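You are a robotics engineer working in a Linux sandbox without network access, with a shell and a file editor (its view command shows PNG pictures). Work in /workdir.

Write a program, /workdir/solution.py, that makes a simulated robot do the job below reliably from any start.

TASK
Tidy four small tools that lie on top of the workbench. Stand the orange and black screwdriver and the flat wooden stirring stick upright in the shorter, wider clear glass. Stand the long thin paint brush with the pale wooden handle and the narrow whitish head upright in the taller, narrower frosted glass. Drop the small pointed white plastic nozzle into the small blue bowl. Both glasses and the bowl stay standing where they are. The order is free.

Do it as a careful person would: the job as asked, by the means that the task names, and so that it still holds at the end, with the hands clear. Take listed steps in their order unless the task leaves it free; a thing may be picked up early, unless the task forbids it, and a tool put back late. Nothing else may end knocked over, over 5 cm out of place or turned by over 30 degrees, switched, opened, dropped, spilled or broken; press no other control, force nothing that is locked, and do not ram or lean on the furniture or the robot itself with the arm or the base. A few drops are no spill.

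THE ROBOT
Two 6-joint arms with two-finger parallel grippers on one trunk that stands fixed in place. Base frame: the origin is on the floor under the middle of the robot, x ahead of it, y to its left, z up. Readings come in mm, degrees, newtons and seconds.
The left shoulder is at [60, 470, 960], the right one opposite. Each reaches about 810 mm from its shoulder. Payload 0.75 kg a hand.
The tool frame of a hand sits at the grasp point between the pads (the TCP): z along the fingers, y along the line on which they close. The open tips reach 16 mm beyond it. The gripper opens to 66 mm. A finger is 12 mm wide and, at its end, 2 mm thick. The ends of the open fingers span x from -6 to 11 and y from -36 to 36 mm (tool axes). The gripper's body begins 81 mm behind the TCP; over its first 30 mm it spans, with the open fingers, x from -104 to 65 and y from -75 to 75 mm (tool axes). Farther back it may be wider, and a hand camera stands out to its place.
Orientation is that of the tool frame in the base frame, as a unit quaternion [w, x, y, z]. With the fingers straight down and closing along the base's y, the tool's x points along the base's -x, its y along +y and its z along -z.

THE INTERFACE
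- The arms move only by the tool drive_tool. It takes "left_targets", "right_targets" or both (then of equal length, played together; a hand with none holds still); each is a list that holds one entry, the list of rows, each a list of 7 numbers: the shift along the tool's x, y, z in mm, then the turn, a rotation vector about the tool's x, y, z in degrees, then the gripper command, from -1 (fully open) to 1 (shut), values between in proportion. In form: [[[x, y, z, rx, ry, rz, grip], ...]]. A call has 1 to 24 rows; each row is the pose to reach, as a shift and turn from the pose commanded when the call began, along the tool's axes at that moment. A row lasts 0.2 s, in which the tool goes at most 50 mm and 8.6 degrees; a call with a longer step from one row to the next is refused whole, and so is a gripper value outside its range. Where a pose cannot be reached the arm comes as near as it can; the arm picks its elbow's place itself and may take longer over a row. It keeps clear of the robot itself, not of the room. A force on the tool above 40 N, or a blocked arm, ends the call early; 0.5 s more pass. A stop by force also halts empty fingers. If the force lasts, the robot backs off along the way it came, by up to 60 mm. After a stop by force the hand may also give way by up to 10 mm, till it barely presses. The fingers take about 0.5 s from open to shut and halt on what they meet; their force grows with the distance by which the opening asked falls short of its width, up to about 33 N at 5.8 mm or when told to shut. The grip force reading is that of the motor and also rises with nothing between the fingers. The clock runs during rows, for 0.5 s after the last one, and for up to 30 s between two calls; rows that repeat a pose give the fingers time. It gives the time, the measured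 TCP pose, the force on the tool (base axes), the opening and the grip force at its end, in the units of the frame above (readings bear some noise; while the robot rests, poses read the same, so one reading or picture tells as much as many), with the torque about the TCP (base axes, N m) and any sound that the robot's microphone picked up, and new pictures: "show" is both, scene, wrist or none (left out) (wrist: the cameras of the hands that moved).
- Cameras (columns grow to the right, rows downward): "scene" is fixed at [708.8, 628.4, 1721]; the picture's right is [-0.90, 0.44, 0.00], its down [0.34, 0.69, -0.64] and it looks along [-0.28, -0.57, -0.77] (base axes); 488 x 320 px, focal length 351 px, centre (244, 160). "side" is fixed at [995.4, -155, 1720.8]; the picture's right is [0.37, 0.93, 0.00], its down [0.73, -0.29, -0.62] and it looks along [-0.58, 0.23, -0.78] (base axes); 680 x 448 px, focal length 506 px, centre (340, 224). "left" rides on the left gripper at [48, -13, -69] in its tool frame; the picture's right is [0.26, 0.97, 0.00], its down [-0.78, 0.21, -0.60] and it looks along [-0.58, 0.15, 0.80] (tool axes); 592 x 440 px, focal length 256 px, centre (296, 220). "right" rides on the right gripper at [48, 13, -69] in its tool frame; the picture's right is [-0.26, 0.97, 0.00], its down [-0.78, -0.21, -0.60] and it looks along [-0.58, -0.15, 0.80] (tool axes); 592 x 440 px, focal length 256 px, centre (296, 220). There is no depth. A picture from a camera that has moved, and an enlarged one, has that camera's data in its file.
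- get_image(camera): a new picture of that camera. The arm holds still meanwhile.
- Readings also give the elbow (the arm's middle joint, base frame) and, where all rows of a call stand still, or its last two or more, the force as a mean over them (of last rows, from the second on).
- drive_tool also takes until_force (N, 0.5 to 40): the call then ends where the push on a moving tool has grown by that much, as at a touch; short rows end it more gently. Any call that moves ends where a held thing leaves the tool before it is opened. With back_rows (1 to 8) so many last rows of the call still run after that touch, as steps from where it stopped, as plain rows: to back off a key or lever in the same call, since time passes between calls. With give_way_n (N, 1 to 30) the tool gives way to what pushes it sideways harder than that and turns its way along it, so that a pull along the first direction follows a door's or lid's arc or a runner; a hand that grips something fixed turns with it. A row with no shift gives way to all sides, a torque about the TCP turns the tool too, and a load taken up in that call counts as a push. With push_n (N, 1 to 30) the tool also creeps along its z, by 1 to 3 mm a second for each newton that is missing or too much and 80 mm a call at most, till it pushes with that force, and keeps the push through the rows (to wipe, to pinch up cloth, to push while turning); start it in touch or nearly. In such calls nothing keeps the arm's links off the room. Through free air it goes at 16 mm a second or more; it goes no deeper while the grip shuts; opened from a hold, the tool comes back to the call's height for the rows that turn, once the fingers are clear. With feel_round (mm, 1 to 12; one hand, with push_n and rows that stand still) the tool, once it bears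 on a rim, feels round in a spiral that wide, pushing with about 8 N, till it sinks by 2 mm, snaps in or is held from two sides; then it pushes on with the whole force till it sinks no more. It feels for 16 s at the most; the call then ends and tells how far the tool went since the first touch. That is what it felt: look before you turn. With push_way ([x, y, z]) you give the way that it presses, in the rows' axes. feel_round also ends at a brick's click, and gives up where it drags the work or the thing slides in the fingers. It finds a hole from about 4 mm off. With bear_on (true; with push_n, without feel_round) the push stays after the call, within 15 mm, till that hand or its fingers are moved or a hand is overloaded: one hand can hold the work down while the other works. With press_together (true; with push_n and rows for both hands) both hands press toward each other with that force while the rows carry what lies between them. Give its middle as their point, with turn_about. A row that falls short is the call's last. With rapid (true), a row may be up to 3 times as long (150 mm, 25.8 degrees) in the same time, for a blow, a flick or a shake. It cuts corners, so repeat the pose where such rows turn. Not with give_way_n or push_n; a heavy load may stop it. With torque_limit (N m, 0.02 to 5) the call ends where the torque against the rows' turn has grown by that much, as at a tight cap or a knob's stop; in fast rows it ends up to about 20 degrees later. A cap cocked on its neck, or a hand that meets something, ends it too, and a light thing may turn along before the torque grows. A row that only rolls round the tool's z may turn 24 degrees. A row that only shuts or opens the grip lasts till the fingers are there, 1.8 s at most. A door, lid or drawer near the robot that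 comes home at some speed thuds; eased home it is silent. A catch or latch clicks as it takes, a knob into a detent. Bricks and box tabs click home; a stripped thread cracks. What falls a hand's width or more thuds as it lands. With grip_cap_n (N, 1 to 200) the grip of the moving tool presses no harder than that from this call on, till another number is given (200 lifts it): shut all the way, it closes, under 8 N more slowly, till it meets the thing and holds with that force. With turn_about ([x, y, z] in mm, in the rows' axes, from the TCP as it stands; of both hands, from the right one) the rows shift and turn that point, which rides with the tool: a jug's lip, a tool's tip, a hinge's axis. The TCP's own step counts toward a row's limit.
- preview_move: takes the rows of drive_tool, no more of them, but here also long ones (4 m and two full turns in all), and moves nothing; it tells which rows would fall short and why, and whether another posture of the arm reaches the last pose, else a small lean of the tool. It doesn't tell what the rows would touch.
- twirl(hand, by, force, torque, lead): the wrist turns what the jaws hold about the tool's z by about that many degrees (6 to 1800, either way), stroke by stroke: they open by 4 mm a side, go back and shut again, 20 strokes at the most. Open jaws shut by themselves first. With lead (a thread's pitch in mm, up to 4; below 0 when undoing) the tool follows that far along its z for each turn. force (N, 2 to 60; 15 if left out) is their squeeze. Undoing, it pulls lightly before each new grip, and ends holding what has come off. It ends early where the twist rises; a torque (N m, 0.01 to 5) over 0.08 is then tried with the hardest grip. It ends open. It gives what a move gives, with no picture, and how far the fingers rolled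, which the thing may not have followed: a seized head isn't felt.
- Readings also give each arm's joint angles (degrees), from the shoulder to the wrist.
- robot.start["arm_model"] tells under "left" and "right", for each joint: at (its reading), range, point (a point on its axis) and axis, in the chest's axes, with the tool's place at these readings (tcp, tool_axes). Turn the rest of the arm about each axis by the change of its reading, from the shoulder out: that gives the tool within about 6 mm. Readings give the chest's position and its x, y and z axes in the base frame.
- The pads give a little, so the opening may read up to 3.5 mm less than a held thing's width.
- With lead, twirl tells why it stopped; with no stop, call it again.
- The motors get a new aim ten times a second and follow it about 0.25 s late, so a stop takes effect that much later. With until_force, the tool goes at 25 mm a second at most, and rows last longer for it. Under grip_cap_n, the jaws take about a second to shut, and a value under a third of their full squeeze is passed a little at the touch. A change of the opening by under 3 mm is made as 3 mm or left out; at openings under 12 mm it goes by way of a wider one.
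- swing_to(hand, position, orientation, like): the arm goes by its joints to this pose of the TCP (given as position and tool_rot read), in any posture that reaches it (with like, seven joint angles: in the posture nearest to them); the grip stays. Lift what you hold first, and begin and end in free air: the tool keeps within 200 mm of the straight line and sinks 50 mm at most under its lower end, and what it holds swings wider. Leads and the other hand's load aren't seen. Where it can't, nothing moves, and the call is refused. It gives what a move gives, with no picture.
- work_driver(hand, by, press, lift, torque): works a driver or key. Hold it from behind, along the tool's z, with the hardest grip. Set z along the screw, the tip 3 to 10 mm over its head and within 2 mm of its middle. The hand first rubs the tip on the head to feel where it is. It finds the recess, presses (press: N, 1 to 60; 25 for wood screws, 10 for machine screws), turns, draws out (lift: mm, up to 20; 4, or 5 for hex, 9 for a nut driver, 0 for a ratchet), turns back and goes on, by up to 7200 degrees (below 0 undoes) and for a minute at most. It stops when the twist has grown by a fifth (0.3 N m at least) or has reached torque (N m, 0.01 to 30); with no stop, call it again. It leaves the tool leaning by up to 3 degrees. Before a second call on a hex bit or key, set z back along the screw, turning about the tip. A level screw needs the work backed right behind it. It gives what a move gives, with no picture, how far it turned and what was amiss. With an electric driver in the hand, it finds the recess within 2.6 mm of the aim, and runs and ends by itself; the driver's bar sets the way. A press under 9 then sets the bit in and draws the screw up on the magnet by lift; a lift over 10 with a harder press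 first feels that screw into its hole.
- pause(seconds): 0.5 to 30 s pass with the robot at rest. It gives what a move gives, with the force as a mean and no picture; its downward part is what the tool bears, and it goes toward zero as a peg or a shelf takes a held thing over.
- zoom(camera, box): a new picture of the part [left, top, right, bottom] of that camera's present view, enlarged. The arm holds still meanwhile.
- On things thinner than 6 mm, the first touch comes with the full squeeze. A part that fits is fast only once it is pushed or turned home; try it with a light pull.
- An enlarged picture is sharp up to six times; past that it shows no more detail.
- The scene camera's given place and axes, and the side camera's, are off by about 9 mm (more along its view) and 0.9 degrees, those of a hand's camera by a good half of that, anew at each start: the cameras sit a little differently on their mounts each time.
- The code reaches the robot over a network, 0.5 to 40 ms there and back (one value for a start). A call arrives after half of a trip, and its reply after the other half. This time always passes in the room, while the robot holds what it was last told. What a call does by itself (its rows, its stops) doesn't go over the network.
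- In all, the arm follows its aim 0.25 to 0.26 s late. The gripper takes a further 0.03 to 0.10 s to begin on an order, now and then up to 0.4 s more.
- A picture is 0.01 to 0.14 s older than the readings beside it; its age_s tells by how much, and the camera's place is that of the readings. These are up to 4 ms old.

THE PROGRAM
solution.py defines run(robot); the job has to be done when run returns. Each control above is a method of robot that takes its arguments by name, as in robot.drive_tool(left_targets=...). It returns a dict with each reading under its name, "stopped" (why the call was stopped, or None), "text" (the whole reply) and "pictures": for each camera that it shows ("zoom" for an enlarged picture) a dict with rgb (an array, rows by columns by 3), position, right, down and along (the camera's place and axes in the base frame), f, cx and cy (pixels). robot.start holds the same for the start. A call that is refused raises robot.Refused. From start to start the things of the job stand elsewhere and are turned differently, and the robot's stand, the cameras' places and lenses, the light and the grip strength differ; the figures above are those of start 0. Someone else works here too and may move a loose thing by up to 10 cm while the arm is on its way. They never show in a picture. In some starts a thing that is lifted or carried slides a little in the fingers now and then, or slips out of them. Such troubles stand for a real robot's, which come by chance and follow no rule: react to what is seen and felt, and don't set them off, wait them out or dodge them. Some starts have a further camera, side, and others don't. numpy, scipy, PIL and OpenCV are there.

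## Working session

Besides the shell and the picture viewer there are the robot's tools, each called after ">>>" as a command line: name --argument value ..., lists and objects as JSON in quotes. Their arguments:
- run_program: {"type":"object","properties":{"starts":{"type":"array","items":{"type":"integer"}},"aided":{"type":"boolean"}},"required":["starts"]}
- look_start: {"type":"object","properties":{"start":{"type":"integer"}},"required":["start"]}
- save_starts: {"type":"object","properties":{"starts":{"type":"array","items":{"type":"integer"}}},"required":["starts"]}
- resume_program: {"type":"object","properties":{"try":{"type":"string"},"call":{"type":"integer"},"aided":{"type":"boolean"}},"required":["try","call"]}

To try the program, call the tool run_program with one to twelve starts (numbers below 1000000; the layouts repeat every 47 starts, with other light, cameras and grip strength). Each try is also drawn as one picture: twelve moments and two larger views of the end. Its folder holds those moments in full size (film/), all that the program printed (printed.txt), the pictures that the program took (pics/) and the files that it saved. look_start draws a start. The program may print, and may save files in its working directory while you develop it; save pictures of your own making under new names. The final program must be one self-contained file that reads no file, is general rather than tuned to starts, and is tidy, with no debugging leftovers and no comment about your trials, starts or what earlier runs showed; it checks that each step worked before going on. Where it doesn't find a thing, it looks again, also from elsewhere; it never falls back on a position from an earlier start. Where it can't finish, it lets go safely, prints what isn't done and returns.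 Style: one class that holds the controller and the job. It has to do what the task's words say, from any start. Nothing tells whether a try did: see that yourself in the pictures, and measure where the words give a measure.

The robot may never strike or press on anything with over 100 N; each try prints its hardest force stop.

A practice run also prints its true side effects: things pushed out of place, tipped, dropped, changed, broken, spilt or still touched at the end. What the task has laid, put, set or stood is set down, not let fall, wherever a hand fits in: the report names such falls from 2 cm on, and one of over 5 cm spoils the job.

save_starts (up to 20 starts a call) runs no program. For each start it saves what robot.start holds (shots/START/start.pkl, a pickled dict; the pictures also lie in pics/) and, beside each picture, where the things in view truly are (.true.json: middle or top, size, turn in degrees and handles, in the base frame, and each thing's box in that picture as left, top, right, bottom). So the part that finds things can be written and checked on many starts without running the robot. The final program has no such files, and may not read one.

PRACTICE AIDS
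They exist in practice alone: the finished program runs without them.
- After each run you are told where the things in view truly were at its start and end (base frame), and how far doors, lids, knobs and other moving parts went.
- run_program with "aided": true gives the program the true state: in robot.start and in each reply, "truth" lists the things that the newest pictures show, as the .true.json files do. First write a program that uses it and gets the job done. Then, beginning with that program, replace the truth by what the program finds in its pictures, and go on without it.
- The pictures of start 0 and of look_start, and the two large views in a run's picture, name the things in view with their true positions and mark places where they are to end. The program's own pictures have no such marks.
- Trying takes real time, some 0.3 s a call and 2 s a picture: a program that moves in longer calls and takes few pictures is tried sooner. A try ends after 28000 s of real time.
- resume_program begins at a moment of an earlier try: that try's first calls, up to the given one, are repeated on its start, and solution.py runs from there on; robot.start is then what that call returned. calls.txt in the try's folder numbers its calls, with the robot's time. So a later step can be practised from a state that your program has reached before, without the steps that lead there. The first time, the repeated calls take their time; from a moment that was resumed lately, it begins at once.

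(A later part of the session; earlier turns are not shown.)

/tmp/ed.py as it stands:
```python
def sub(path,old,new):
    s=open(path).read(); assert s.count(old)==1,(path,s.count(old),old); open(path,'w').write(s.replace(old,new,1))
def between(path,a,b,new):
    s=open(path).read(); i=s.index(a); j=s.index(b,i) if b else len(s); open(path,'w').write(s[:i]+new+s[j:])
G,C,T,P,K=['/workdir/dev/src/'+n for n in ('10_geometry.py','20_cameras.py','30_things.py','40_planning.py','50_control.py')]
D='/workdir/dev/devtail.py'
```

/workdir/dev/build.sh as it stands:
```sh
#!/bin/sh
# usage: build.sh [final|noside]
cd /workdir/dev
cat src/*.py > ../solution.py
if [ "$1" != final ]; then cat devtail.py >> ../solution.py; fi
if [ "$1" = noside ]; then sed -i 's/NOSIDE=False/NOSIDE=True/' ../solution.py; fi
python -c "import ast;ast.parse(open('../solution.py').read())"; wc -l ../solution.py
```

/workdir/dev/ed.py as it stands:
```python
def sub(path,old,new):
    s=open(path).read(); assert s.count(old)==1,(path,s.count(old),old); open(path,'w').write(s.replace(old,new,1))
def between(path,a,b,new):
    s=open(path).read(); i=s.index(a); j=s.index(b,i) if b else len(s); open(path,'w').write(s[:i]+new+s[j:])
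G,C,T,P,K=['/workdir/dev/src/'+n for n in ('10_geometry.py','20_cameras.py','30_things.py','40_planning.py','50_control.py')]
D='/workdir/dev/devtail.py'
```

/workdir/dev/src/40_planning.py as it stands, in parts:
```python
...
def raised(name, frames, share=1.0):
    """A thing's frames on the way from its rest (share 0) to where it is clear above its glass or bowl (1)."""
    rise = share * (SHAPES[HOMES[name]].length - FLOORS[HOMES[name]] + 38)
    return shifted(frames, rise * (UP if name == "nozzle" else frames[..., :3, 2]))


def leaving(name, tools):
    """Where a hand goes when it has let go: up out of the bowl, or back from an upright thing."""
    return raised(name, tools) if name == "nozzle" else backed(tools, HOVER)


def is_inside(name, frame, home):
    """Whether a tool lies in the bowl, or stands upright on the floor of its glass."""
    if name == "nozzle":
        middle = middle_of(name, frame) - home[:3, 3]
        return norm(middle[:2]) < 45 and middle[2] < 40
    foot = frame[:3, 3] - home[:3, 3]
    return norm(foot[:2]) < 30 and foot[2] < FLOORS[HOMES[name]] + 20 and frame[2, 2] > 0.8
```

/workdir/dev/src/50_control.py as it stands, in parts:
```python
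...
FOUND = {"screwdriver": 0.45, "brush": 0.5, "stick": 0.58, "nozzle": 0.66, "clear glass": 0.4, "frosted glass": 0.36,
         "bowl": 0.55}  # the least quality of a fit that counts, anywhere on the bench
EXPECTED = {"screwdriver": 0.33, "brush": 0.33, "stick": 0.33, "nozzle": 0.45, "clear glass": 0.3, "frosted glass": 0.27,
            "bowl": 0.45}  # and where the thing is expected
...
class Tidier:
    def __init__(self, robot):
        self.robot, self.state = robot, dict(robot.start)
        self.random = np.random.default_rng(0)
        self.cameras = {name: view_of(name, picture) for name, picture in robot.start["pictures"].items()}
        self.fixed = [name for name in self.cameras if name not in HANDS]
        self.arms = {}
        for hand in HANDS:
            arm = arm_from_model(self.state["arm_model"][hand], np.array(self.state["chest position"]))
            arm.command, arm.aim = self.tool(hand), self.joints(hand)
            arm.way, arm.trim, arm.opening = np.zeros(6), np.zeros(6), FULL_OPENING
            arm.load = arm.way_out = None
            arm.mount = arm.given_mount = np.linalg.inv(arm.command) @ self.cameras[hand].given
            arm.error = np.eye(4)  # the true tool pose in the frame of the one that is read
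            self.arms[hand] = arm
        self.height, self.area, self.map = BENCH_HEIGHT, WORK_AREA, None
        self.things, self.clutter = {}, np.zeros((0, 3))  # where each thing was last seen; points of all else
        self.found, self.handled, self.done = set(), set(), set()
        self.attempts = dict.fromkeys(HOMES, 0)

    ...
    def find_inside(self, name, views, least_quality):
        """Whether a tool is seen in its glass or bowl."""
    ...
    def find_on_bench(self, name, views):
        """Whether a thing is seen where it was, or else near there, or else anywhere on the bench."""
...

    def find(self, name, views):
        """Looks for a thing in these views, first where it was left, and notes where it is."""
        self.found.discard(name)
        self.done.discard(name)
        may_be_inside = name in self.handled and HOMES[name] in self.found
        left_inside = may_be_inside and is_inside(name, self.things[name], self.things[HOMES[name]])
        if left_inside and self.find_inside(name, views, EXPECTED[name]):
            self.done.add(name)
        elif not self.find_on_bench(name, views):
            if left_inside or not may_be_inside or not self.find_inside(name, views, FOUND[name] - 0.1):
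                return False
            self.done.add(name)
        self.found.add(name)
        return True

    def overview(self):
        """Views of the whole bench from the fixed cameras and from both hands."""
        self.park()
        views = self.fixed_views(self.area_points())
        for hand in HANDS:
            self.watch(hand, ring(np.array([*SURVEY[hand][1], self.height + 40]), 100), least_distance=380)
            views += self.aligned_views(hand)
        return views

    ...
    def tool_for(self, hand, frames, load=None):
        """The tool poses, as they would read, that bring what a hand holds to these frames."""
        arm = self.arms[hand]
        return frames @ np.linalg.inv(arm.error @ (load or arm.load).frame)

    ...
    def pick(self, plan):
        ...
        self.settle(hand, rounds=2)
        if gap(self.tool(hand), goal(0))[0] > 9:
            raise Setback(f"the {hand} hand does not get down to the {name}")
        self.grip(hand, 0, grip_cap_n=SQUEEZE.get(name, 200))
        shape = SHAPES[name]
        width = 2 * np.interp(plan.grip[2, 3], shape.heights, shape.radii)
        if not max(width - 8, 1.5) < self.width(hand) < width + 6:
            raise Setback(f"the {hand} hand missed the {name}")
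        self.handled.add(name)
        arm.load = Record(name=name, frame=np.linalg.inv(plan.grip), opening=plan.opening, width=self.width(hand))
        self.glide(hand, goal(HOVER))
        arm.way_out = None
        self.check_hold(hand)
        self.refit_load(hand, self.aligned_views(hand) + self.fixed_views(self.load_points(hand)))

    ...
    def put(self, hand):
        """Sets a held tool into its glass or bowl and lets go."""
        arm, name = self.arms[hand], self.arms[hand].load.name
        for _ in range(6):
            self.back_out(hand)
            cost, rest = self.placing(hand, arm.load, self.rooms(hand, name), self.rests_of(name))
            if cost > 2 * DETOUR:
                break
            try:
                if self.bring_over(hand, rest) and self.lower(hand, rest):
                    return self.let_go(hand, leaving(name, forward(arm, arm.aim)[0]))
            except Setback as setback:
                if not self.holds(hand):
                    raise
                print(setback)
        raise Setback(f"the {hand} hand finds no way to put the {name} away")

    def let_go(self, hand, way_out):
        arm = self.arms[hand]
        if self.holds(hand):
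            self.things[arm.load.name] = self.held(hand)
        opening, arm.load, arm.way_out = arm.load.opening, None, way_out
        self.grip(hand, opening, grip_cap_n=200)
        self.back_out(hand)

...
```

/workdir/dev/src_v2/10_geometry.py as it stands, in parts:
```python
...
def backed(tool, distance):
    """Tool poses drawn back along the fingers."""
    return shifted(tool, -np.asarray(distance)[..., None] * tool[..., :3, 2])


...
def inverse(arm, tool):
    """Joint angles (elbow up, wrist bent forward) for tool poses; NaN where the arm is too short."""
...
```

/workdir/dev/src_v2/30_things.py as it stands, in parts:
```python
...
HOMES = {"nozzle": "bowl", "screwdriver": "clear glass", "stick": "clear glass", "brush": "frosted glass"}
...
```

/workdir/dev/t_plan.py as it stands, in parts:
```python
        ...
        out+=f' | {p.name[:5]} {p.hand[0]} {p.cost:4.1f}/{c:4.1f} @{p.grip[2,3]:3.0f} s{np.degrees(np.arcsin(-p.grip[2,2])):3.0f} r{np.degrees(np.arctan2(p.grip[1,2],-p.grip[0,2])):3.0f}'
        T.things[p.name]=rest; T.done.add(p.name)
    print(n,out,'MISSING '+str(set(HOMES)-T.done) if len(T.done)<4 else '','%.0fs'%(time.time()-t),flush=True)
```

```bash
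cd /workdir/dev; cat > /tmp/e.py <<'E'
import sys; sys.path.insert(0,'/workdir/dev')
from ed import *
between(K,'    def find(self','    def overview(self','''    def find(self, name, views):
        """Looks for a thing in these views, first where it was left, and notes where it is."""
        self.found.discard(name)
        self.done.discard(name)
        may_be_inside = name in self.handled and HOMES[name] in self.found
        delivered = may_be_inside and name in self.delivered
        if not (delivered and self.find_inside(name, views, EXPECTED[name]) or self.find_on_bench(name, views)
                or may_be_inside and not delivered and self.find_inside(name, views, FOUND[name] - 0.1)):
            return False
        self.found.add(name)
        if name in HOMES and HOMES[name] in self.found and is_inside(name, self.things[name], self.things[HOMES[name]]):
            self.done.add(name)
        return True

''')
sub(K,"self.found, self.handled, self.done = set(), set(), set()","self.found, self.done = set(), set()  # what the last look showed at all, and showed put away\n        self.handled, self.delivered = set(), set()  # what has been gripped, and let go in its glass or bowl")
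sub(K,"        self.handled.add(name)\n","        self.handled.add(name)\n        self.delivered.discard(name)\n")
sub(K,'''                    return self.let_go(hand, leaving(name, forward''','''                    self.delivered.add(name)
                    return self.let_go(hand, leaving(name, forward''')
sub('/workdir/dev/t_plan.py',"        T.things[p.name]=rest;","        a=T.arms[p.hand]; out+=' e%.0f,%.0f'%(min(inverse(a,backed(p.frame@p.grip,np.array([0,45,90.])))[:,2]),min(inverse(a,T.tool_for(p.hand,np.array([rest,raised(p.name,rest)]),L))[:,2]))\n        T.things[p.name]=rest;")
E
python /tmp/e.py && ./build.sh noside; export OMP_NUM_THREADS=1; (python t_plan.py 'range(0,18)' > /tmp/p0.txt 2>&1 & python t_plan.py 'range(18,36)' > /tmp/p1.txt 2>&1; wait); cat /tmp/p0.txt /tmp/p1.txt | sed 's/\[.*\]//' | cut -c1-220
```

```text
1711 ../solution.py
0  | nozzl r  1.9/ 1.6 @ 11 s  0 r -0 e59,58 | screw l  2.6/ 1.1 @121 s  0 r 20 e53,55 | stick r  3.0/ 2.6 @180 s 20 r -0 e51,48 | brush l  0.4/ 0.3 @150 s 20 r -0 e84,65  4s
1  | nozzl r  3.5/ 2.6 @ 14 s 15 r -0 e50,54 | brush l  0.6/ 0.4 @142 s 20 r -0 e99,64 | screw l  1.0/ 0.5 @123 s 10 r-10 e71,81 | stick l  0.7/ 0.4 @180 s 20 r -0 e54,85  9s
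2  | nozzl r  3.7/ 3.7 @ 11 s  0 r -0 e63,49 | screw l  5.2/ 2.1 @119 s-10 r 10 e70,51 | stick l  1.2/ 0.9 @178 s 10 r -0 e68,54 | brush l  0.5/ 0.3 @142 s 20 r -0 e84,69  5s
3  | nozzl r  1.9/ 1.8 @ 11 s  0 r -0 e63,55 | screw l  1.3/ 0.9 @133 s  0 r -0 e63,54 | stick r  3.1/ 1.6 @201 s 20 r -0 e49,47 | brush l  0.6/ 0.4 @142 s 10 r -0 e77,64  7s
4  | screw l  2.1/ 1.5 @133 s  0 r-10 e72,47 | nozzl r  8.3/14.7 @ 17 s 30 r -0 e62,45 | stick r  1.6/ 1.5 @197 s 10 r -0 e57,54 | brush l  0.5/ 0.3 @142 s 20 r -0 e84,76  5s
5  | nozzl r  1.8/ 1.7 @ 11 s  0 r -0 e88,55 | screw l  0.8/ 0.6 @124 s 20 r -0 e81,63 | stick l  0.9/ 0.6 @180 s 20 r -0 e54,58 | brush l  0.5/ 0.3 @142 s 10 r -0 e105,87  8s
6  | nozzl r  3.3/ 3.1 @  8 s-15 r  0 e75,59 | screw l  1.1/ 0.7 @123 s 10 r 10 e108,60 | stick l  1.7/ 0.7 @207 s 40 r -0 e55,50 | brush l  0.6/ 0.3 @142 s 30 r -0 e91,75  5s
7  | nozzl r  1.0/ 0.9 @ 11 s  0 r -0 e86,71 | screw l  1.7/ 0.5 @122 s 10 r -0 e63,71 | stick l  2.6/ 0.6 @231 s 40 r -0 e51,54 | brush l  0.7/ 0.5 @136 s 20 r -0 e100,59  12s
8  | nozzl r  1.9/ 1.7 @ 11 s  0 r -0 e71,57 | screw l  0.8/ 0.6 @136 s 20 r -0 e102,62 | stick r  2.0/ 0.6 @228 s 30 r -0 e78,55 | brush l  0.5/ 0.3 @142 s 20 r -0 e82,58  7s
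9  | nozzl r  6.9/10.2 @ 11 s  0 r 10 e55,39 | brush l  0.6/ 0.4 @142 s 20 r -0 e100,69 | screw l  0.4/ 0.3 @123 s 20 r -0 e122,94 | stick r  2.7/ 1.6 @202 s 30 r -0 e49,45  11s
10  | nozzl r  2.9/ 2.6 @  8 s-15 r  0 e58,49 | screw l  0.7/ 0.6 @124 s 20 r -0 e91,73 | stick l  1.0/ 0.6 @183 s 30 r -0 e62,64 | brush l  0.6/ 0.3 @142 s 20 r -0 e88,65  7s
11  | nozzl r  4.1/ 4.2 @ 14 s 15 r -0 e73,55 | screw l  0.9/ 0.6 @136 s 20 r -0 e94,61 | stick r  1.9/ 0.6 @228 s 30 r -0 e76,55 | brush l  0.9/ 0.2 @150 s 30 r 15 e105,76  5s
12  | nozzl r  2.4/ 2.4 @ 11 s  0 r -0 e69,55 | brush l  0.7/ 0.5 @142 s 20 r -0 e90,78 | screw l  0.5/ 0.4 @124 s 20 r -0 e81,63 | stick l  1.5/ 0.7 @186 s 40 r -0 e55,66  10s
13  | nozzl r  1.3/ 1.5 @ 11 s  0 r -0 e59,60 | screw l  1.2/ 0.8 @133 s  0 r -0 e84,54 | stick l  3.1/ 2.3 @228 s 30 r -0 e55,44 | brush l  0.3/ 0.3 @150 s 20 r -0 e87,73  4s
14  | nozzl r  2.5/ 2.4 @ 11 s  0 r -0 e76,56 | screw l  0.7/ 0.6 @124 s 20 r -0 e99,63 | stick l  1.7/ 0.7 @206 s 40 r -0 e58,52 | brush l  0.3/ 0.2 @150 s 20 r -0 e87,72  4s
15  | nozzl r  1.8/ 1.6 @ 14 s 15 r -0 e60,52 | screw l  1.3/ 0.8 @133 s  0 r 10 e94,53 | stick l  2.4/ 2.0 @203 s 30 r -0 e56,47 | brush l  0.5/ 0.2 @150 s 30 r -0 e89,70  4s
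16  | nozzl r  1.9/ 1.4 @ 11 s  0 r -0 e59,58 | screw l  1.3/ 0.6 @139 s 40 r -0 e106,61 | stick l  1.2/ 0.6 @203 s 30 r -0 e59,72 | brush l  0.3/ 0.2 @150 s 20 r -0 e99,66  3s
17  | nozzl r  4.0/ 2.9 @ 14 s 15 r -0 e45,57 | screw l  4.6/ 1.0 @131 s-10 r-20 e54,67 | stick r  1.3/ 0.8 @180 s 20 r -0 e56,54 | brush l  0.4/ 0.3 @150 s 20 r -0 e84,66  4s
18  | nozzl r  1.3/ 1.2 @ 11 s  0 r -0 e68,55 | screw l  1.9/ 0.6 @133 s  0 r-10 e73,84 | stick l  0.7/ 0.5 @180 s 20 r -0 e61,81 | brush l  0.4/ 0.4 @150 s 20 r -0 e101,76  5s
19  | nozzl r  1.5/ 1.3 @ 11 s  0 r -0 e66,59 | brush l  0.4/ 0.3 @150 s 20 r -0 e100,75 | screw l  0.6/ 0.4 @124 s 20 r -0 e71,77 | stick r  0.9/ 0.6 @180 s 20 r -0 e65,58  7s
20  | nozzl r  2.5/ 2.3 @ 11 s  0 r -0 e82,52 | brush l  0.4/ 0.4 @150 s 20 r -0 e101,66 | screw l  0.8/ 0.5 @122 s 10 r -0 e56,79 | stick r  1.0/ 0.7 @180 s 20 r -0 e55,57  9s
21  | nozzl r  2.5/ 2.2 @ 11 s  0 r -0 e80,55 | screw l  9.2/ 2.9 @129 s-20 r-20 e44,78 | stick r  0.8/ 0.8 @178 s 10 r -0 e60,51 | brush l  0.4/ 0.2 @150 s 20 r -0 e99,90  4s
22  | nozzl r  1.4/ 1.6 @ 11 s  0 r -0 e64,62 | brush l  1.3/ 0.4 @185 s 10 r -0 e85,56 | screw l  1.5/ 1.0 @121 s  0 r -0 e54,56 | stick r  1.2/ 1.1 @180 s 20 r -0 e56,51  5s
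23  | nozzl r  1.3/ 1.4 @ 11 s  0 r -0 e56,57 | screw l  3.8/ 0.5 @133 s  0 r 20 e83,67 | stick l  1.0/ 0.5 @183 s 30 r -0 e55,70 | brush l  0.3/ 0.2 @150 s 20 r -0 e99,81  4s
24  | nozzl r  2.0/ 2.2 @ 11 s  0 r -0 e83,64 | screw l  0.7/ 0.5 @124 s 20 r -0 e59,57 | stick r  0.9/ 0.6 @175 s  0 r -0 e61,54 | brush l  0.3/ 0.2 @150 s 20 r -0 e99,75  4s
25  | nozzl r  1.8/ 1.9 @ 14 s 15 r -0 e76,70 | screw l  1.6/ 0.7 @123 s 10 r 10 e50,89 | stick l  1.6/ 0.4 @228 s 30 r -0 e80,62 | brush l  0.3/ 0.7 @150 s 20 r -0 e101,80  2s
26  | nozzl r  1.3/ 1.3 @ 11 s  0 r -0 e62,63 | screw l  1.1/ 0.7 @122 s 10 r -0 e56,82 | stick l  2.5/ 0.5 @253 s 30 r -0 e66,65 | brush l  0.3/ 0.2 @150 s 20 r -0 e99,67  3s
27  | nozzl r  1.1/ 1.3 @ 11 s  0 r -0 e89,55 | screw l  0.7/ 0.6 @124 s 20 r -0 e97,71 | stick l  1.2/ 0.6 @203 s 30 r -0 e58,72 | brush l  0.3/ 0.2 @150 s 20 r -0 e109,75  5s
28  | nozzl r  1.1/ 1.0 @ 11 s  0 r -0 e77,57 | screw l  0.7/ 0.5 @122 s 10 r -0 e102,57 | stick r  0.9/ 0.6 @175 s  0 r -0 e55,58 | brush l  0.3/ 0.2 @150 s 20 r -0 e99,84  5s
29  | nozzl r  3.0/ 2.6 @ 11 s  0 r -0 e57,55 | brush l  0.5/ 0.4 @150 s 20 r -0 e100,63 | screw l  1.9/ 0.7 @121 s  0 r-10 e53,89 | stick l  0.5/ 0.4 @180 s 20 r -0 e59,91  10s
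30  | nozzl r  1.6/ 1.6 @ 11 s  0 r -0 e64,60 | screw l  5.3/ 1.6 @119 s-10 r 20 e77,93 | stick r  1.2/ 0.6 @203 s 30 r -0 e74,56 | brush l  0.3/ 0.2 @150 s 20 r -0 e84,71  3s
31  | nozzl r  1.2/ 1.3 @ 11 s  0 r -0 e69,57 | screw l  0.9/ 0.8 @124 s 20 r -0 e102,53 | stick l  2.2/ 1.2 @186 s 40 r -0 e54,50 | brush l  0.4/ 0.3 @150 s 20 r -0 e99,79  5s
32  | nozzl r  3.0/ 3.1 @ 11 s  0 r -0 e89,54 | screw l  1.1/ 0.6 @136 s 20 r -0 e107,69 | stick l  1.2/ 0.6 @203 s 30 r -0 e59,72 | brush l  0.4/ 0.2 @150 s 20 r -0 e99,81  3s
33  | nozzl r  1.0/ 0.9 @ 11 s  0 r -0 e103,58 | brush l  0.6/ 0.5 @150 s 20 r -0 e112,74 | screw l  0.9/ 0.5 @123 s 10 r 10 e97,80 | stick r  0.6/ 0.5 @178 s 10 r -0 e83,60  8s
34  | nozzl r  1.9/ 1.4 @ 11 s  0 r -0 e77,59 | screw l  0.9/ 0.6 @136 s 20 r -0 e107,82 | stick l  1.7/ 0.5 @228 s 30 r -0 e69,72 | brush l  0.3/ 0.2 @150 s 20 r -0 e109,84  4s
35  | nozzl r  3.0/ 1.8 @ 14 s 15 r -0 e60,54 | screw l  1.0/ 0.6 @122 s 10 r -0 e64,53 | stick l  1.6/ 0.9 @183 s 30 r -0 e57,57 | brush l  0.3/ 0.2 @150 s 20 r -0 e87,70  4s
```

>>> run_program --starts '[13,14,15,16,17,18,51,56]' --aided true

```text
start 13: the program ran to its end; ended at 340 s after 298 calls; force stops 0; side effects: none; picture: runs/014_start13/film.png
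truly, at the start (base frame, mm): sash brush middle [459.0, 360.0, 922.0], turned -178.0 degrees; frosted glass middle [598.0, 259.0, 938.0], turned -55.0 degrees; cross screwdriver middle [400.0, 136.0, 895.0], turned 149.0 degrees; drinking glass middle [650.0, 80.0, 929.0], turned -14.0 degrees; stirring stick middle [520.0, -10.0, 882.0], turned 0.0 degrees; cartridge nozzle middle [408.0, -100.0, 887.0], turned -34.0 degrees; small bowl middle [593.0, -147.0, 902.0], turned -2.0 degrees; cordless driver bit middle [420.0, 412.0, 908.0], turned to -0.5 degrees (shut 0.0, open 360.0); cordless driver direction switch middle [546.0, 398.0, 907.0], slid to 0.0 (shut 0.0, open 14.0); cordless driver trigger middle [497.0, 476.0, 909.0], slid to -0.0 (shut 0.0, open 8.0); cordless driver middle [509.0, 485.0, 909.0], turned -170.0 degrees
truly, at the end (base frame, mm): sash brush middle [581.0, 269.0, 1027.0], turned 121.0 degrees; frosted glass middle [598.0, 259.0, 938.0], turned -55.0 degrees; cross screwdriver middle [651.0, 83.0, 993.0], turned 173.0 degrees; drinking glass middle [650.0, 80.0, 929.0], turned -14.0 degrees; stirring stick middle [613.0, 92.0, 1029.0], turned -16.0 degrees; cartridge nozzle middle [582.0, -138.0, 891.0], turned -149.0 degrees; small bowl middle [593.0, -147.0, 902.0], turned -2.0 degrees; cordless driver bit middle [420.0, 412.0, 908.0], turned to -0.5 degrees (shut 0.0, open 360.0); cordless driver trigger middle [497.0, 476.0, 909.0], slid to -0.0 (shut 0.0, open 8.0); cordless driver middle [509.0, 485.0, 909.0], turned -170.0 degrees; battery pack A middle [507.0, 593.0, 911.0], turned -170.0 degrees; cordless driver direction switch middle [546.0, 398.0, 907.0], slid to 0.0 (shut 0.0, open 14.0); battery pack A latch middle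 [547.0, 603.0, 911.0], turned to 0.0 degrees (shut 0.0, open 60.0)
truly, parts that move: cordless driver bit turns from 0 (shut) to 360 (open) degrees: -0.5 at the start, -0.5 to -0.5 on the way, -0.5 at the end; cordless driver direction switch slides from 0 (shut) to 14 (open) mm: 0 at the start, 0 to 0 on the way, 0 at the end; cordless driver trigger slides from 0 (shut) to 8 (open) mm: -0 at the start, -0 to -0 on the way, -0 at the end; battery pack A latch turns from 0 (shut) to 60 (open) degrees: 0 at the start, 0 to 0 on the way, 0 at the end; heat gun switch slides from 0 (shut) to 14 (open) mm: 0 at the start, 0 to 0 on the way, 0 at the end
the nozzle is in the bowl
the screwdriver is in the clear glass
the stick is in the clear glass
the brush is in the frosted glass

start 14: the program ran to its end; ended at 316 s after 276 calls; force stops 0; side effects: none; picture: runs/014_start14/film.png
truly, at the start (base frame, mm): sash brush middle [459.0, 360.0, 922.0], turned -178.0 degrees; frosted glass middle [608.0, 343.0, 938.0], turned -89.0 degrees; cross screwdriver middle [401.0, 137.0, 895.0], turned 96.0 degrees; drinking glass middle [518.0, 70.0, 929.0], turned 124.0 degrees; stirring stick middle [520.0, -10.0, 882.0], turned 0.0 degrees; cartridge nozzle middle [377.0, -164.0, 887.0], turned -140.0 degrees; small bowl middle [652.0, -142.0, 902.0], turned -79.0 degrees; cordless driver bit middle [420.0, 412.0, 908.0], turned to -0.5 degrees (shut 0.0, open 360.0); cordless driver direction switch middle [546.0, 398.0, 907.0], slid to 0.0 (shut 0.0, open 14.0); cordless driver trigger middle [497.0, 476.0, 909.0], slid to -0.0 (shut 0.0, open 8.0); cordless driver middle [509.0, 485.0, 909.0], turned -170.0 degrees
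truly, at the end (base frame, mm): sash brush middle [592.0, 332.0, 1027.0], turned 148.0 degrees; frosted glass middle [608.0, 343.0, 938.0], turned -89.0 degrees; cross screwdriver middle [520.0, 72.0, 993.0], turned -179.0 degrees; drinking glass middle [518.0, 70.0, 929.0], turned 124.0 degrees; stirring stick middle [482.0, 83.0, 1029.0], turned -20.0 degrees; cartridge nozzle middle [647.0, -150.0, 891.0], turned -147.0 degrees; small bowl middle [652.0, -142.0, 902.0], turned -79.0 degrees; cordless driver bit middle [420.0, 412.0, 908.0], turned to -0.5 degrees (shut 0.0, open 360.0); cordless driver trigger middle [497.0, 476.0, 909.0], slid to -0.0 (shut 0.0, open 8.0); cordless driver middle [509.0, 485.0, 909.0], turned -170.0 degrees; battery pack A middle [507.0, 593.0, 911.0], turned -170.0 degrees; cordless driver direction switch middle [546.0, 398.0, 907.0], slid to 0.0 (shut 0.0, open 14.0)
truly, parts that move: cordless driver bit turns from 0 (shut) to 360 (open) degrees: -0.5 at the start, -0.5 to -0.5 on the way, -0.5 at the end; cordless driver direction switch slides from 0 (shut) to 14 (open) mm: 0 at the start, 0 to 0 on the way, 0 at the end; cordless driver trigger slides from 0 (shut) to 8 (open) mm: -0 at the start, -0 to -0 on the way, -0 at the end; battery pack A latch turns from 0 (shut) to 60 (open) degrees: 0 at the start, 0 to 0 on the way, 0 at the end; heat gun switch slides from 0 (shut) to 14 (open) mm: 0 at the start, 0 to 0 on the way, 0 at the end
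the nozzle is in the bowl
the screwdriver is in the clear glass
the stick is in the clear glass
the brush is in the frosted glass

start 15: the program ran to its end; ended at 447 s after 430 calls; force stops 0; side effects: none; picture: runs/014_start15/film.png
truly, at the start (base frame, mm): sash brush middle [460.0, 310.0, 922.0], turned -178.0 degrees; frosted glass middle [571.0, 283.0, 938.0], turned 31.0 degrees; cross screwdriver middle [389.0, 143.0, 895.0], turned 87.0 degrees; drinking glass middle [642.0, 49.0, 929.0], turned 141.0 degrees; stirring stick middle [453.0, -45.0, 882.0], turned 174.0 degrees; cartridge nozzle middle [462.0, -108.0, 887.0], turned 169.0 degrees; small bowl middle [624.0, -201.0, 902.0], turned 108.0 degrees; cordless driver bit middle [420.0, 362.0, 908.0], turned to -0.5 degrees (shut 0.0, open 360.0)
truly, at the end (base frame, mm): sash brush middle [576.0, 301.0, 1027.0], turned 123.0 degrees; frosted glass middle [571.0, 283.0, 938.0], turned 31.0 degrees; cross screwdriver middle [663.0, 51.0, 993.0], turned 17.0 degrees; drinking glass middle [642.0, 49.0, 929.0], turned 141.0 degrees; stirring stick middle [614.0, 74.0, 1030.0], turned 139.0 degrees; cartridge nozzle middle [618.0, -187.0, 891.0], turned 174.0 degrees; small bowl middle [624.0, -201.0, 902.0], turned 108.0 degrees; cordless driver bit middle [420.0, 362.0, 908.0], turned to -0.5 degrees (shut 0.0, open 360.0); cordless driver trigger middle [497.0, 426.0, 909.0], slid to -0.0 (shut 0.0, open 8.0); battery pack A middle [507.0, 543.0, 911.0], turned -170.0 degrees; cordless driver middle [510.0, 434.0, 909.0], turned -170.0 degrees; battery pack A latch middle [548.0, 553.0, 911.0], turned to 0.0 degrees (shut 0.0, open 60.0); cordless driver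 direction switch middle [546.0, 348.0, 907.0], slid to 0.0 (shut 0.0, open 14.0)
truly, parts that move: cordless driver bit turns from 0 (shut) to 360 (open) degrees: -0.5 at the start, -0.5 to -0.5 on the way, -0.5 at the end; cordless driver trigger slides from 0 (shut) to 8 (open) mm: -0 at the start, -0 to -0 on the way, -0 at the end; battery pack A latch turns from 0 (shut) to 60 (open) degrees: 0 at the start, 0 to 0 on the way, 0 at the end; cordless driver direction switch slides from 0 (shut) to 14 (open) mm: 0 at the start, 0 to 0 on the way, 0 at the end; heat gun switch slides from 0 (shut) to 14 (open) mm: 0 at the start, 0 to 0 on the way, 0 at the end
the frosted glass has been moved
the frosted glass has been moved
the frosted glass is not where it was
the frosted glass is not to be seen
the screwdriver has been moved
the nozzle is in the bowl
the screwdriver is in the clear glass
the stick is in the clear glass
the brush is in the frosted glass

start 16: the program ran to its end; ended at 369 s after 312 calls; force stops 0; side effects: none; picture: runs/014_start16/film.png
truly, at the start (base frame, mm): sash brush middle [409.0, 360.0, 922.0], turned -178.0 degrees; frosted glass middle [629.0, 310.0, 938.0], turned -63.0 degrees; cross screwdriver middle [515.0, 158.0, 895.0], turned 170.0 degrees; drinking glass middle [466.0, 64.0, 929.0], turned -176.0 degrees; stirring stick middle [470.0, -10.0, 882.0], turned 0.0 degrees; cartridge nozzle middle [372.0, -54.0, 887.0], turned 20.0 degrees; small bowl middle [558.0, -126.0, 902.0], turned 111.0 degrees; cordless driver bit middle [370.0, 412.0, 908.0], turned to -0.5 degrees (shut 0.0, open 360.0); cordless driver direction switch middle [496.0, 398.0, 907.0], slid to 0.0 (shut 0.0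, open 14.0); cordless driver trigger middle [447.0, 476.0, 909.0], slid to -0.0 (shut 0.0, open 8.0); cordless driver middle [459.0, 485.0, 909.0], turned -170.0 degrees
truly, at the end (base frame, mm): sash brush middle [610.0, 305.0, 1027.0], turned 31.0 degrees; frosted glass middle [629.0, 310.0, 938.0], turned -63.0 degrees; cross screwdriver middle [470.0, 67.0, 993.0], turned 123.0 degrees; drinking glass middle [466.0, 64.0, 929.0], turned -176.0 degrees; stirring stick middle [433.0, 44.0, 1029.0], turned 29.0 degrees; cartridge nozzle middle [541.0, -140.0, 891.0], turned -95.0 degrees; small bowl middle [557.0, -131.0, 902.0], turned 110.0 degrees; cordless driver bit middle [370.0, 412.0, 908.0], turned to -0.5 degrees (shut 0.0, open 360.0); cordless driver trigger middle [447.0, 476.0, 909.0], slid to -0.0 (shut 0.0, open 8.0); cordless driver middle [459.0, 485.0, 909.0], turned -170.0 degrees; battery pack A middle [457.0, 593.0, 911.0], turned -170.0 degrees; cordless driver direction switch middle [496.0, 398.0, 907.0], slid to 0.0 (shut 0.0, open 14.0); battery pack A latch middle [497.0, 603.0, 911.0], turned to 0.0 degrees (shut 0.0, open 60.0)
truly, parts that move: cordless driver bit turns from 0 (shut) to 360 (open) degrees: -0.5 at the start, -0.5 to -0.5 on the way, -0.5 at the end; cordless driver direction switch slides from 0 (shut) to 14 (open) mm: 0 at the start, 0 to 0 on the way, 0 at the end; cordless driver trigger slides from 0 (shut) to 8 (open) mm: -0 at the start, -0 to -0 on the way, -0 at the end; battery pack A latch turns from 0 (shut) to 60 (open) degrees: 0 at the start, 0 to 0 on the way, 0 at the end; heat gun switch slides from 0 (shut) to 14 (open) mm: 0 at the start, 0 to 0 on the way, 0 at the end
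the brush meets something on its way down
the nozzle is in the bowl
the screwdriver is in the clear glass
the stick is in the clear glass
the brush is in the frosted glass

start 17: the program ran to its end; ended at 340 s after 305 calls; force stops 0; side effects: none; picture: runs/014_start17/film.png
truly, at the start (base frame, mm): sash brush middle [456.0, 311.0, 922.0], turned 178.0 degrees; frosted glass middle [614.0, 208.0, 938.0], turned 84.0 degrees; cross screwdriver middle [487.0, 71.0, 895.0], turned -79.0 degrees; drinking glass middle [580.0, 4.0, 929.0], turned -86.0 degrees; stirring stick middle [520.0, -60.0, 882.0], turned 0.0 degrees; cartridge nozzle middle [543.0, -238.0, 887.0], turned 118.0 degrees; small bowl middle [685.0, -193.0, 902.0], turned -72.0 degrees; cordless driver bit middle [420.0, 362.0, 908.0], turned to -0.5 degrees (shut 0.0, open 360.0); cordless driver trigger middle [497.0, 426.0, 909.0], slid to -0.0 (shut 0.0, open 8.0); battery pack A middle [507.0, 543.0, 911.0], turned -170.0 degrees; cordless driver middle [509.0, 435.0, 909.0], turned -170.0 degrees
truly, at the end (base frame, mm): sash brush middle [599.0, 219.0, 1028.0], turned 97.0 degrees; frosted glass middle [614.0, 208.0, 938.0], turned 84.0 degrees; cross screwdriver middle [594.0, 20.0, 993.0], turned 63.0 degrees; drinking glass middle [580.0, 4.0, 929.0], turned -86.0 degrees; stirring stick middle [544.0, -12.0, 1029.0], turned 22.0 degrees; cartridge nozzle middle [690.0, -211.0, 888.0], turned -157.0 degrees; small bowl middle [685.0, -193.0, 902.0], turned -72.0 degrees; cordless driver bit middle [420.0, 362.0, 908.0], turned to -0.5 degrees (shut 0.0, open 360.0); cordless driver trigger middle [497.0, 426.0, 909.0], slid to -0.0 (shut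 0.0, open 8.0); battery pack A middle [507.0, 543.0, 911.0], turned -170.0 degrees; cordless driver middle [509.0, 435.0, 909.0], turned -170.0 degrees; cordless driver direction switch middle [546.0, 348.0, 907.0], slid to 0.0 (shut 0.0, open 14.0)
truly, parts that move: cordless driver bit turns from 0 (shut) to 360 (open) degrees: -0.5 at the start, -0.5 to -0.5 on the way, -0.5 at the end; cordless driver trigger slides from 0 (shut) to 8 (open) mm: -0 at the start, -0 to -0 on the way, -0 at the end; battery pack A latch turns from 0 (shut) to 60 (open) degrees: 0 at the start, 0 to 0 on the way, 0 at the end; cordless driver direction switch slides from 0 (shut) to 14 (open) mm: 0 at the start, 0 to 0 on the way, 0 at the end; heat gun switch slides from 0 (shut) to 14 (open) mm: 0 at the start, 0 to 0 on the way, 0 at the end
the nozzle is in the bowl
the screwdriver is in the clear glass
the stick is in the clear glass
the brush is in the frosted glass

start 18: the program ran to its end; ended at 324 s after 254 calls; force stops 0; side effects: none; picture: runs/014_start18/film.png
truly, at the start (base frame, mm): sash brush middle [409.0, 410.0, 922.0], turned -178.0 degrees; frosted glass middle [562.0, 295.0, 938.0], turned -7.0 degrees; cross screwdriver middle [407.0, 244.0, 895.0], turned -24.0 degrees; drinking glass middle [564.0, 184.0, 929.0], turned 79.0 degrees; stirring stick middle [470.0, 40.0, 882.0], turned 0.0 degrees; cartridge nozzle middle [307.0, -46.0, 887.0], turned 120.0 degrees; small bowl middle [481.0, -104.0, 902.0], turned 169.0 degrees; cordless driver bit middle [370.0, 462.0, 908.0], turned to -0.5 degrees (shut 0.0, open 360.0); cordless driver direction switch middle [496.0, 448.0, 907.0], slid to 0.0 (shut 0.0,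 open 14.0); cordless driver trigger middle [447.0, 526.0, 909.0], slid to -0.0 (shut 0.0, open 8.0); cordless driver middle [459.0, 535.0, 909.0], turned -170.0 degrees
truly, at the end (base frame, mm): sash brush middle [568.0, 314.0, 1027.0], turned 41.0 degrees; frosted glass middle [562.0, 295.0, 938.0], turned -7.0 degrees; cross screwdriver middle [565.0, 188.0, 993.0], turned 168.0 degrees; drinking glass middle [564.0, 184.0, 929.0], turned 79.0 degrees; stirring stick middle [533.0, 167.0, 1031.0], turned 28.0 degrees; cartridge nozzle middle [490.0, -114.0, 889.0], turned -103.0 degrees; small bowl middle [481.0, -104.0, 902.0], turned 169.0 degrees; cordless driver bit middle [370.0, 462.0, 908.0], turned to -0.5 degrees (shut 0.0, open 360.0); cordless driver trigger middle [447.0, 526.0, 909.0], slid to -0.0 (shut 0.0, open 8.0); cordless driver middle [459.0, 535.0, 909.0], turned -170.0 degrees; cordless driver direction switch middle [496.0, 448.0, 907.0], slid to 0.0 (shut 0.0, open 14.0); battery pack A middle [457.0, 643.0, 911.0], turned -170.0 degrees
truly, parts that move: cordless driver bit turns from 0 (shut) to 360 (open) degrees: -0.5 at the start, -0.5 to -0.5 on the way, -0.5 at the end; cordless driver direction switch slides from 0 (shut) to 14 (open) mm: 0 at the start, 0 to 0 on the way, 0 at the end; cordless driver trigger slides from 0 (shut) to 8 (open) mm: -0 at the start, -0 to -0 on the way, -0 at the end; battery pack A latch turns from 0 (shut) to 60 (open) degrees: 0 at the start, 0 to 0 on the way, 0 at the end; heat gun switch slides from 0 (shut) to 14 (open) mm: 0 at the start, 0 to 0 on the way, 0 at the end
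the nozzle is in the bowl
the screwdriver is in the clear glass
the stick is in the clear glass
the brush is in the frosted glass

start 51: the program ran to its end; ended at 379 s after 308 calls; force stops 0; side effects: none; picture: runs/014_start51/film.png
truly, at the start (base frame, mm): sash brush middle [459.0, 310.0, 922.0], turned -178.0 degrees; frosted glass middle [569.0, 239.0, 938.0], turned 2.0 degrees; cross screwdriver middle [474.0, 127.0, 895.0], turned -153.0 degrees; drinking glass middle [636.0, 13.0, 929.0], turned 12.0 degrees; stirring stick middle [475.0, -63.0, 882.0], turned 0.0 degrees; cartridge nozzle middle [562.0, -115.0, 887.0], turned -165.0 degrees; small bowl middle [734.0, -149.0, 902.0], turned 77.0 degrees; cordless driver bit middle [420.0, 362.0, 908.0], turned to -0.5 degrees (shut 0.0, open 360.0)
truly, at the end (base frame, mm): sash brush middle [556.0, 253.0, 1028.0], turned 112.0 degrees; frosted glass middle [569.0, 239.0, 938.0], turned 1.0 degrees; cross screwdriver middle [639.0, 19.0, 993.0], turned 159.0 degrees; drinking glass middle [636.0, 13.0, 929.0], turned 12.0 degrees; stirring stick middle [612.0, -18.0, 1029.0], turned 55.0 degrees; cartridge nozzle middle [740.0, -153.0, 889.0], turned -142.0 degrees; small bowl middle [734.0, -149.0, 902.0], turned 77.0 degrees; cordless driver bit middle [420.0, 362.0, 908.0], turned to -0.5 degrees (shut 0.0, open 360.0); cordless driver trigger middle [497.0, 426.0, 909.0], slid to -0.0 (shut 0.0, open 8.0); battery pack A middle [507.0, 543.0, 911.0], turned -170.0 degrees; cordless driver middle [509.0, 435.0, 909.0], turned -170.0 degrees; battery pack A latch middle [547.0, 553.0, 911.0], turned to 0.0 degrees (shut 0.0, open 60.0); cordless driver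 direction switch middle [546.0, 348.0, 907.0], slid to 0.0 (shut 0.0, open 14.0)
truly, parts that move: cordless driver bit turns from 0 (shut) to 360 (open) degrees: -0.5 at the start, -0.5 to -0.5 on the way, -0.5 at the end; cordless driver trigger slides from 0 (shut) to 8 (open) mm: -0 at the start, -0 to -0 on the way, -0 at the end; battery pack A latch turns from 0 (shut) to 60 (open) degrees: 0 at the start, 0 to 0 on the way, 0 at the end; cordless driver direction switch slides from 0 (shut) to 14 (open) mm: 0 at the start, 0 to 0 on the way, 0 at the end; heat gun switch slides from 0 (shut) to 14 (open) mm: 0 at the start, 0 to 0 on the way, 0 at the end
the right hand was stopped: stopped in row 9 (right hand): the held thing left the tool; the commanded pose is now the measured one
the nozzle is in the bowl
the screwdriver is in the clear glass
the stick is in the clear glass
the brush is in the frosted glass

start 56: the program ran to its end; ended at 409 s after 341 calls; force stops 1, the hardest at 40 N; side effects: none; picture: runs/014_start56/film.png
truly, at the start (base frame, mm): sash brush middle [409.0, 407.0, 929.0], turned -180.0 degrees; frosted glass middle [589.0, 284.0, 938.0], turned 88.0 degrees; cross screwdriver middle [330.0, 247.0, 895.0], turned -170.0 degrees; drinking glass middle [407.0, 120.0, 929.0], turned -159.0 degrees; stirring stick middle [563.0, -31.0, 882.0], turned -96.0 degrees; cartridge nozzle middle [292.0, 19.0, 887.0], turned 84.0 degrees; small bowl middle [689.0, -79.0, 902.0], turned -104.0 degrees; cordless driver bit middle [370.0, 462.0, 908.0], turned to -0.5 degrees (shut 0.0, open 360.0); cordless driver direction switch middle [496.0, 448.0, 907.0], slid to 0.0 (shut 0.0, open 14.0);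 cordless driver trigger middle [447.0, 526.0, 909.0], slid to -0.0 (shut 0.0, open 8.0); cordless driver middle [459.0, 535.0, 909.0], turned -170.0 degrees
truly, at the end (base frame, mm): sash brush middle [601.0, 300.0, 1027.0], turned 110.0 degrees; frosted glass middle [589.0, 284.0, 938.0], turned 88.0 degrees; cross screwdriver middle [411.0, 119.0, 993.0], turned -167.0 degrees; drinking glass middle [407.0, 120.0, 929.0], turned -159.0 degrees; stirring stick middle [378.0, 96.0, 1030.0], turned -140.0 degrees; cartridge nozzle middle [681.0, -75.0, 892.0], turned 155.0 degrees; small bowl middle [689.0, -79.0, 902.0], turned -104.0 degrees; cordless driver bit middle [370.0, 462.0, 908.0], turned to -0.5 degrees (shut 0.0, open 360.0); cordless driver trigger middle [447.0, 526.0, 909.0], slid to -0.0 (shut 0.0, open 8.0); cordless driver middle [459.0, 535.0, 909.0], turned -170.0 degrees; cordless driver direction switch middle [496.0, 448.0, 907.0], slid to 0.0 (shut 0.0, open 14.0); battery pack A middle [457.0, 643.0, 911.0], turned -170.0 degrees
truly, parts that move: cordless driver bit turns from 0 (shut) to 360 (open) degrees: -0.5 at the start, -0.5 to -0.5 on the way, -0.5 at the end; cordless driver direction switch slides from 0 (shut) to 14 (open) mm: 0 at the start, 0 to 0 on the way, 0 at the end; cordless driver trigger slides from 0 (shut) to 8 (open) mm: -0 at the start, -0 to -0 on the way, -0 at the end; heat gun switch slides from 0 (shut) to 14 (open) mm: 0 at the start, 0 to 0 on the way, 0 at the end
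the right hand was stopped: stopped in row 3 (right hand): the force on the tool passed its limit at 40 N (the readings are from after the stop); the commanded pose is now the measured one
the right hand was stopped: stopped in row 7 (right hand): the held thing left the tool; the commanded pose is now the measured one
the right hand was stopped: stopped in row 8 (right hand): the held thing left the tool; the commanded pose is now the measured one
the nozzle is in the bowl
the screwdriver is in the clear glass
the stick is in the clear glass
the brush is in the frosted glass
```

```bash
cd /workdir; grep -n "frosted\|>>>\|PICK\|PUT\|survey" runs/014_start15/dev.log | cut -c1-170 | head -50
```

```text
11:[25 t22 c5] survey 7 880.7055268043359 ['scene'] [array([ 3. , -2.6, -7.1]), array([-4.1, -1.3, 12. ])]
13:[25 t22 c11] find frosted glass True   q0.38/s3.6 q0.29/s5.0 q0.24/s3.0 q0.20/s3.6 q0.21/s3.5 err [ 3. -1.  0.] tilt 0 true [571.0, 283.0, 938.0] tilt 0 z [880.0, 995.
20:[25 t22 c23] PICK nozzle
36:[41 t62 c25] PUT
61:[77 t97 c28] find frosted glass True   q0.35/s2.3 err [ 3. -1.  0.] tilt 0 true [571.0, 283.0, 938.0] tilt 0 z [880.0, 995.0]
70:[79 t104 c31] PICK screwdriver
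77:[85 t111 c31]   has_moved frosted glass True 12 q0.23/s0.8 [-0.9  2.4  0. ] 2
78:[85 t111 c31] >>> the frosted glass has been moved
86:[101 t123 c32] find frosted glass True   q0.30/s2.3 err [ 3. -1.  0.] tilt 0 true [571.0, 283.0, 938.0] tilt 0 z [880.0, 995.0]
95:[103 t129 c35] PICK screwdriver
102:[109 t136 c36]   has_moved frosted glass True 17 q0.27/s0.8 [-0.6  2.3  0. ] 2
103:[109 t136 c36] >>> the frosted glass has been moved
111:[125 t149 c37] find frosted glass True   q0.35/s2.3 err [ 2. -0.  0.] tilt 0 true [571.0, 283.0, 938.0] tilt 0 z [880.0, 995.0]
122:[127 t156 c41] PICK brush
128:[132 t164 c42]   has_moved frosted glass False  q0.29/s1.4 [-1.3  2.   0.2] 2
137:[142 t174 c43] PUT
140:[146 t178 c43]   has_moved frosted glass True 23 q0.17/s1.7 [0.9 1.2 0. ] 2
141:[146 t178 c43] >>> the frosted glass is not where it was
142:[155 t178 c45] find frosted glass False  24 q0.20/s1.1 q0.20/s0.8 q0.34/s1.5 q0.28/s1.4 q0.14/s1.5 q0.20/s1.1   true [571.0, 283.0, 938.0] tilt 0 z [880.0, 995.0]
143:[155 t178 c45] >>> the frosted glass is not to be seen
146:[159 t181 c45]   has_moved frosted glass False  q0.28/s1.7 [ 1.8 -2.7 -0. ] 2
151:[167 t187 c46]   has_moved frosted glass False  q0.25/s1.7 [-0.1  0.  -0.1] 2
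156:[175 t190 c47]   has_moved frosted glass False  q0.28/s1.7 [-0.3 -0.4  0. ] 2
161:[183 t194 c48]   has_moved frosted glass False  q0.27/s1.7 [0.5 0.7 0. ] 2
166:[191 t199 c49]   has_moved frosted glass False  q0.24/s1.7 [0.3 1.2 0.2] 2
178:[212 t222 c50] find frosted glass True   q0.32/s2.3 err [3. 1. 1.] tilt 0 true [571.0, 283.0, 938.0] tilt 0 z [880.0, 995.0]
188:[214 t229 c54] PICK screwdriver
194:[220 t237 c55]   has_moved frosted glass False  q0.20/s0.8 [-1.   1.1  0. ] 2
198:[223 t240 c55] >>> the screwdriver has been moved
206:[239 t253 c57] find frosted glass True   q0.34/s2.3 err [3. 1. 1.] tilt 0 true [571.0, 283.0, 938.0] tilt 0 z [880.0, 995.0]
216:[241 t260 c62] PICK screwdriver
223:[246 t269 c63]   has_moved frosted glass False  q0.23/s0.8 [-0.5  0.3  0. ] 2
232:[256 t280 c64] PUT
267:[309 t328 c70] find frosted glass True   q0.37/s2.3 err [3. 0. 1.] tilt 0 true [571.0, 283.0, 938.0] tilt 0 z [880.0, 995.0]
276:[311 t334 c72] PICK stick
289:[328 t352 c73] PUT
353:[428 t437 c88] find frosted glass True   q0.34/s2.3 err [4. 0. 2.] tilt 0 true [571.0, 283.0, 938.0] tilt 0 z [880.0, 995.0]
361:[430 t447 c92] >>> the nozzle is in the bowl
362:[430 t447 c92] >>> the screwdriver is in the clear glass
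363:[430 t447 c92] >>> the stick is in the clear glass
364:[430 t447 c92] >>> the brush is in the frosted glass
```

```bash
cd /workdir; grep -v "align\|find\|plan" runs/014_start16/dev.log | awk '/PUT/{n++} n==1' | cut -c1-170 | head -18; echo ...; grep -v "align\|find\|plan\|has_moved" runs/014_start16/dev.log | grep -B8 -A3 "meets" | cut -c1-170; echo; grep -v "align\|find\|has_moved" runs/014_start56/dev.log | grep -B4 -A3 "passed its limit" | cut -c1-170
```

```text
[34 t59 c26] PUT
[35 t63 c27]   travel left [ 471.5  140.6 1081.4] q [ 33.5  20.2  61.8  14.1  77.7 -55.8] free 65
[38 t63 c27]   has_moved bowl False  q0.79/s1.9 [ 0.1 -0.1 -0.1] 2
[40 t70 c27]   travel right [ 557.7 -121.  1000.2] q [ 32.2  34.   55.9   9.9  63.2 133. ] free 44
[43 t72 c27]   settle right 2 [-0.2  0.2 -5.2] [-1.2  0.3  0.8] 0.3 F [-13.   -6.7  -2.9] trim [ 0.  -0.1  0.   0.4 -0.2  0. ]
[47 t72 c28]   has_moved bowl False  q0.75/s1.9 [-1.6 -0.1 -0.2] 2
[47 t72 c28]   load True 5 ice q 0.50 d [ 0. -3. -7.] [ 0.  0. -0.] foot [  7.  27. 118.] err [5. 4. 3.] w14.9
[49 t75 c28]   settle right 1 [0.5 1.3 2.2] [ 0.5 -0.1  1.5] 0.4 F [22.9 14.1  3.6] trim [-0.2 -0.1  0.2  0.8 -0.2 -0.5]
[53 t75 c29]   has_moved bowl False  q0.78/s1.9 [ 0.2 -0.6 -0.4] 2
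[53 t75 c29]   load True 6 ice q 0.46 d [ 4. -0. -5.] [-0. -0. -0.] foot [  1.  22. 118.] err [5. 6. 4.] w14.9
[55 t78 c29]   settle right 1 [ 0.9 -0.4  2.2] [ 0.7 -0.8  0.2] 0.4 F [2.7 0.3 5. ] trim [-0.1  0.   0.2  0.5 -0.2 -0.2]
[59 t78 c29]   has_moved bowl False  q0.69/s1.5 [ 0.2 -0.1 -0.1] 2
[59 t78 c29]   load True 7 ice q 0.45 d [-2.  1. -2.] [ 0.  0. -0.] foot [ 1. 22. 60.] err [6. 7. 4.] w13.7
[62 t82 c29]   settle right 2 [-0.3  2.7  3.3] [-0.7 -1.  -0.4] 0.4 F [-0.6  1.2  5.7] trim [-0.3  0.4  0.2  0.3  0.2  0.1]
[63 t83 c29]   grip right 40 -> 40.1 0.1 tcp [ 551.  -132.4  916.9]
[65 t89 c30]   travel right [ 250. -470. 1200.] q [  0.1 -25.1  86.7   0.  118.4   0.1] free 65
[66 t91 c30]   grip right 66.0 -> 66.0 0.1 tcp [ 248.4 -471.5 1197.8]
[67 t94 c30]   travel left [ 250.  470. 1200.] q [ -0.1 -25.1  86.7   0.  118.4  -0.1] free 65
...
[237 t292 c58]   load True 34 ec q 0.54 d [-2.  3. -3.] [1. 1. 0.] foot [ -2.   1. 154.] err [-23.  11. -18.] w15.2
[238 t293 c58]   settle left 0 [ 0.3 -0.9  0.2] [ 0.3 -0.9  0.2] 0.7 F [-17.3  11.5  -9.5] trim [ 0.   0.3 -0.1 -0.1  0.   0. ]
[242 t293 c59]   load True 35 ec q 0.53 d [ 2. -0. -1.] [-0.  0.  0.] foot [ -7.  -0. 152.] err [-24.  11. -18.] w15.2
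[243 t295 c59]   settle left 0 [-0.3 -0.5  0.6] [-0.3 -0.5  0.6] 0.5 F [-21.8  14.7 -10.9] trim [ 0.   0.3 -0.1 -0.1  0.   0. ]
[247 t295 c60]   load True 36 ec q 0.53 d [-1.  1. -1.] [ 0.  0. -0.] foot [ -5.   0. 154.] err [-24.  11. -19.] w15.2
[248 t298 c60]   settle left 0 [ 0.5 -1.2 -0.8] [ 0.5 -1.2 -0.8] 0.6 F [ 3.6 -2.4  6.1] trim [ 0.   0.3 -0.1 -0.1  0.   0. ]
[252 t298 c61]   load True 37 ec q 0.55 d [-0. -0. -4.] [-0.  0.  0.] foot [ 0. -1. 91.] err [-23.  11. -18.] w15.2
[256 t303 c61]   settle left 3 [ 0.  -1.1 14.2] [-1.6  3.1  9.3] 0.7 F [-16.5   9.6  16.6] trim [-0.1  2.8  0.4  2.3  0.4 -0.4]
[256 t303 c61] >>> the brush meets something on its way down
[262 t320 c62]   travel left [ 602.1  278.4 1190.1] q [  4.4  18.5  63.4  58.2  61.7 110.2] free 42
[264 t322 c62]   settle left 1 [-0.3  2.8  1.2] [ 0.1  0.3 -0.6] 0.7 F [-20.4   1.8 -10.9] trim [ 0.3  0.3 -0.2 -0.2  0.   0.5]
[268 t322 c63]   load True 38 ec q 0.20 0.50 d [-10.  24.  23.] [ 1. -1. -0.] foot [-29. -26. 167.] err [-1. -2. -2.] w15.0

[49 t75 c27]   settle right 1 [ 1.4 -2.9  6.1] [-1.1  0.9 -0.9] 0.2 F [5.4 3.2 5.3] trim [ 0.   0.   0.7  0.6 -0.5 -0.4]
[52 t75 c27]   load True 5 ce q 0.51 d [1. 1. 2.] [ 0. -0. -0.] foot [ 7.  1. 88.] err [-2.  4. -2.] w13.6
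[55 t78 c27]   settle right 2 [-2.1  2.9 -0.6] [ 1.  -1.  -0.1] 0.3 F [-25.7 -17.4   0.1] trim [-0.   0.   0.6  0.3 -0.6  0. ]
[56 t80 c27]   grip right 40 -> 39.4 0.0 tcp [685.2 -75.2 950.7]
[58 t83 c28] >>> the right hand was stopped: stopped in row 3 (right hand): the force on the tool passed its limit at 40 N (the readings are from after the stop); the com
[59 t87 c28]   travel right [ 250. -470. 1200.] q [ -0.  -25.2  86.7   0.  118.5  -0. ] free 65
[60 t88 c28]   grip right 66.0 -> 65.5 0.1 tcp [ 244.5 -470.  1189.2]
[61 t92 c28]   travel left [ 250.  470. 1200.] q [  0.  -25.2  86.8   0.  118.4   0. ] free 65
```

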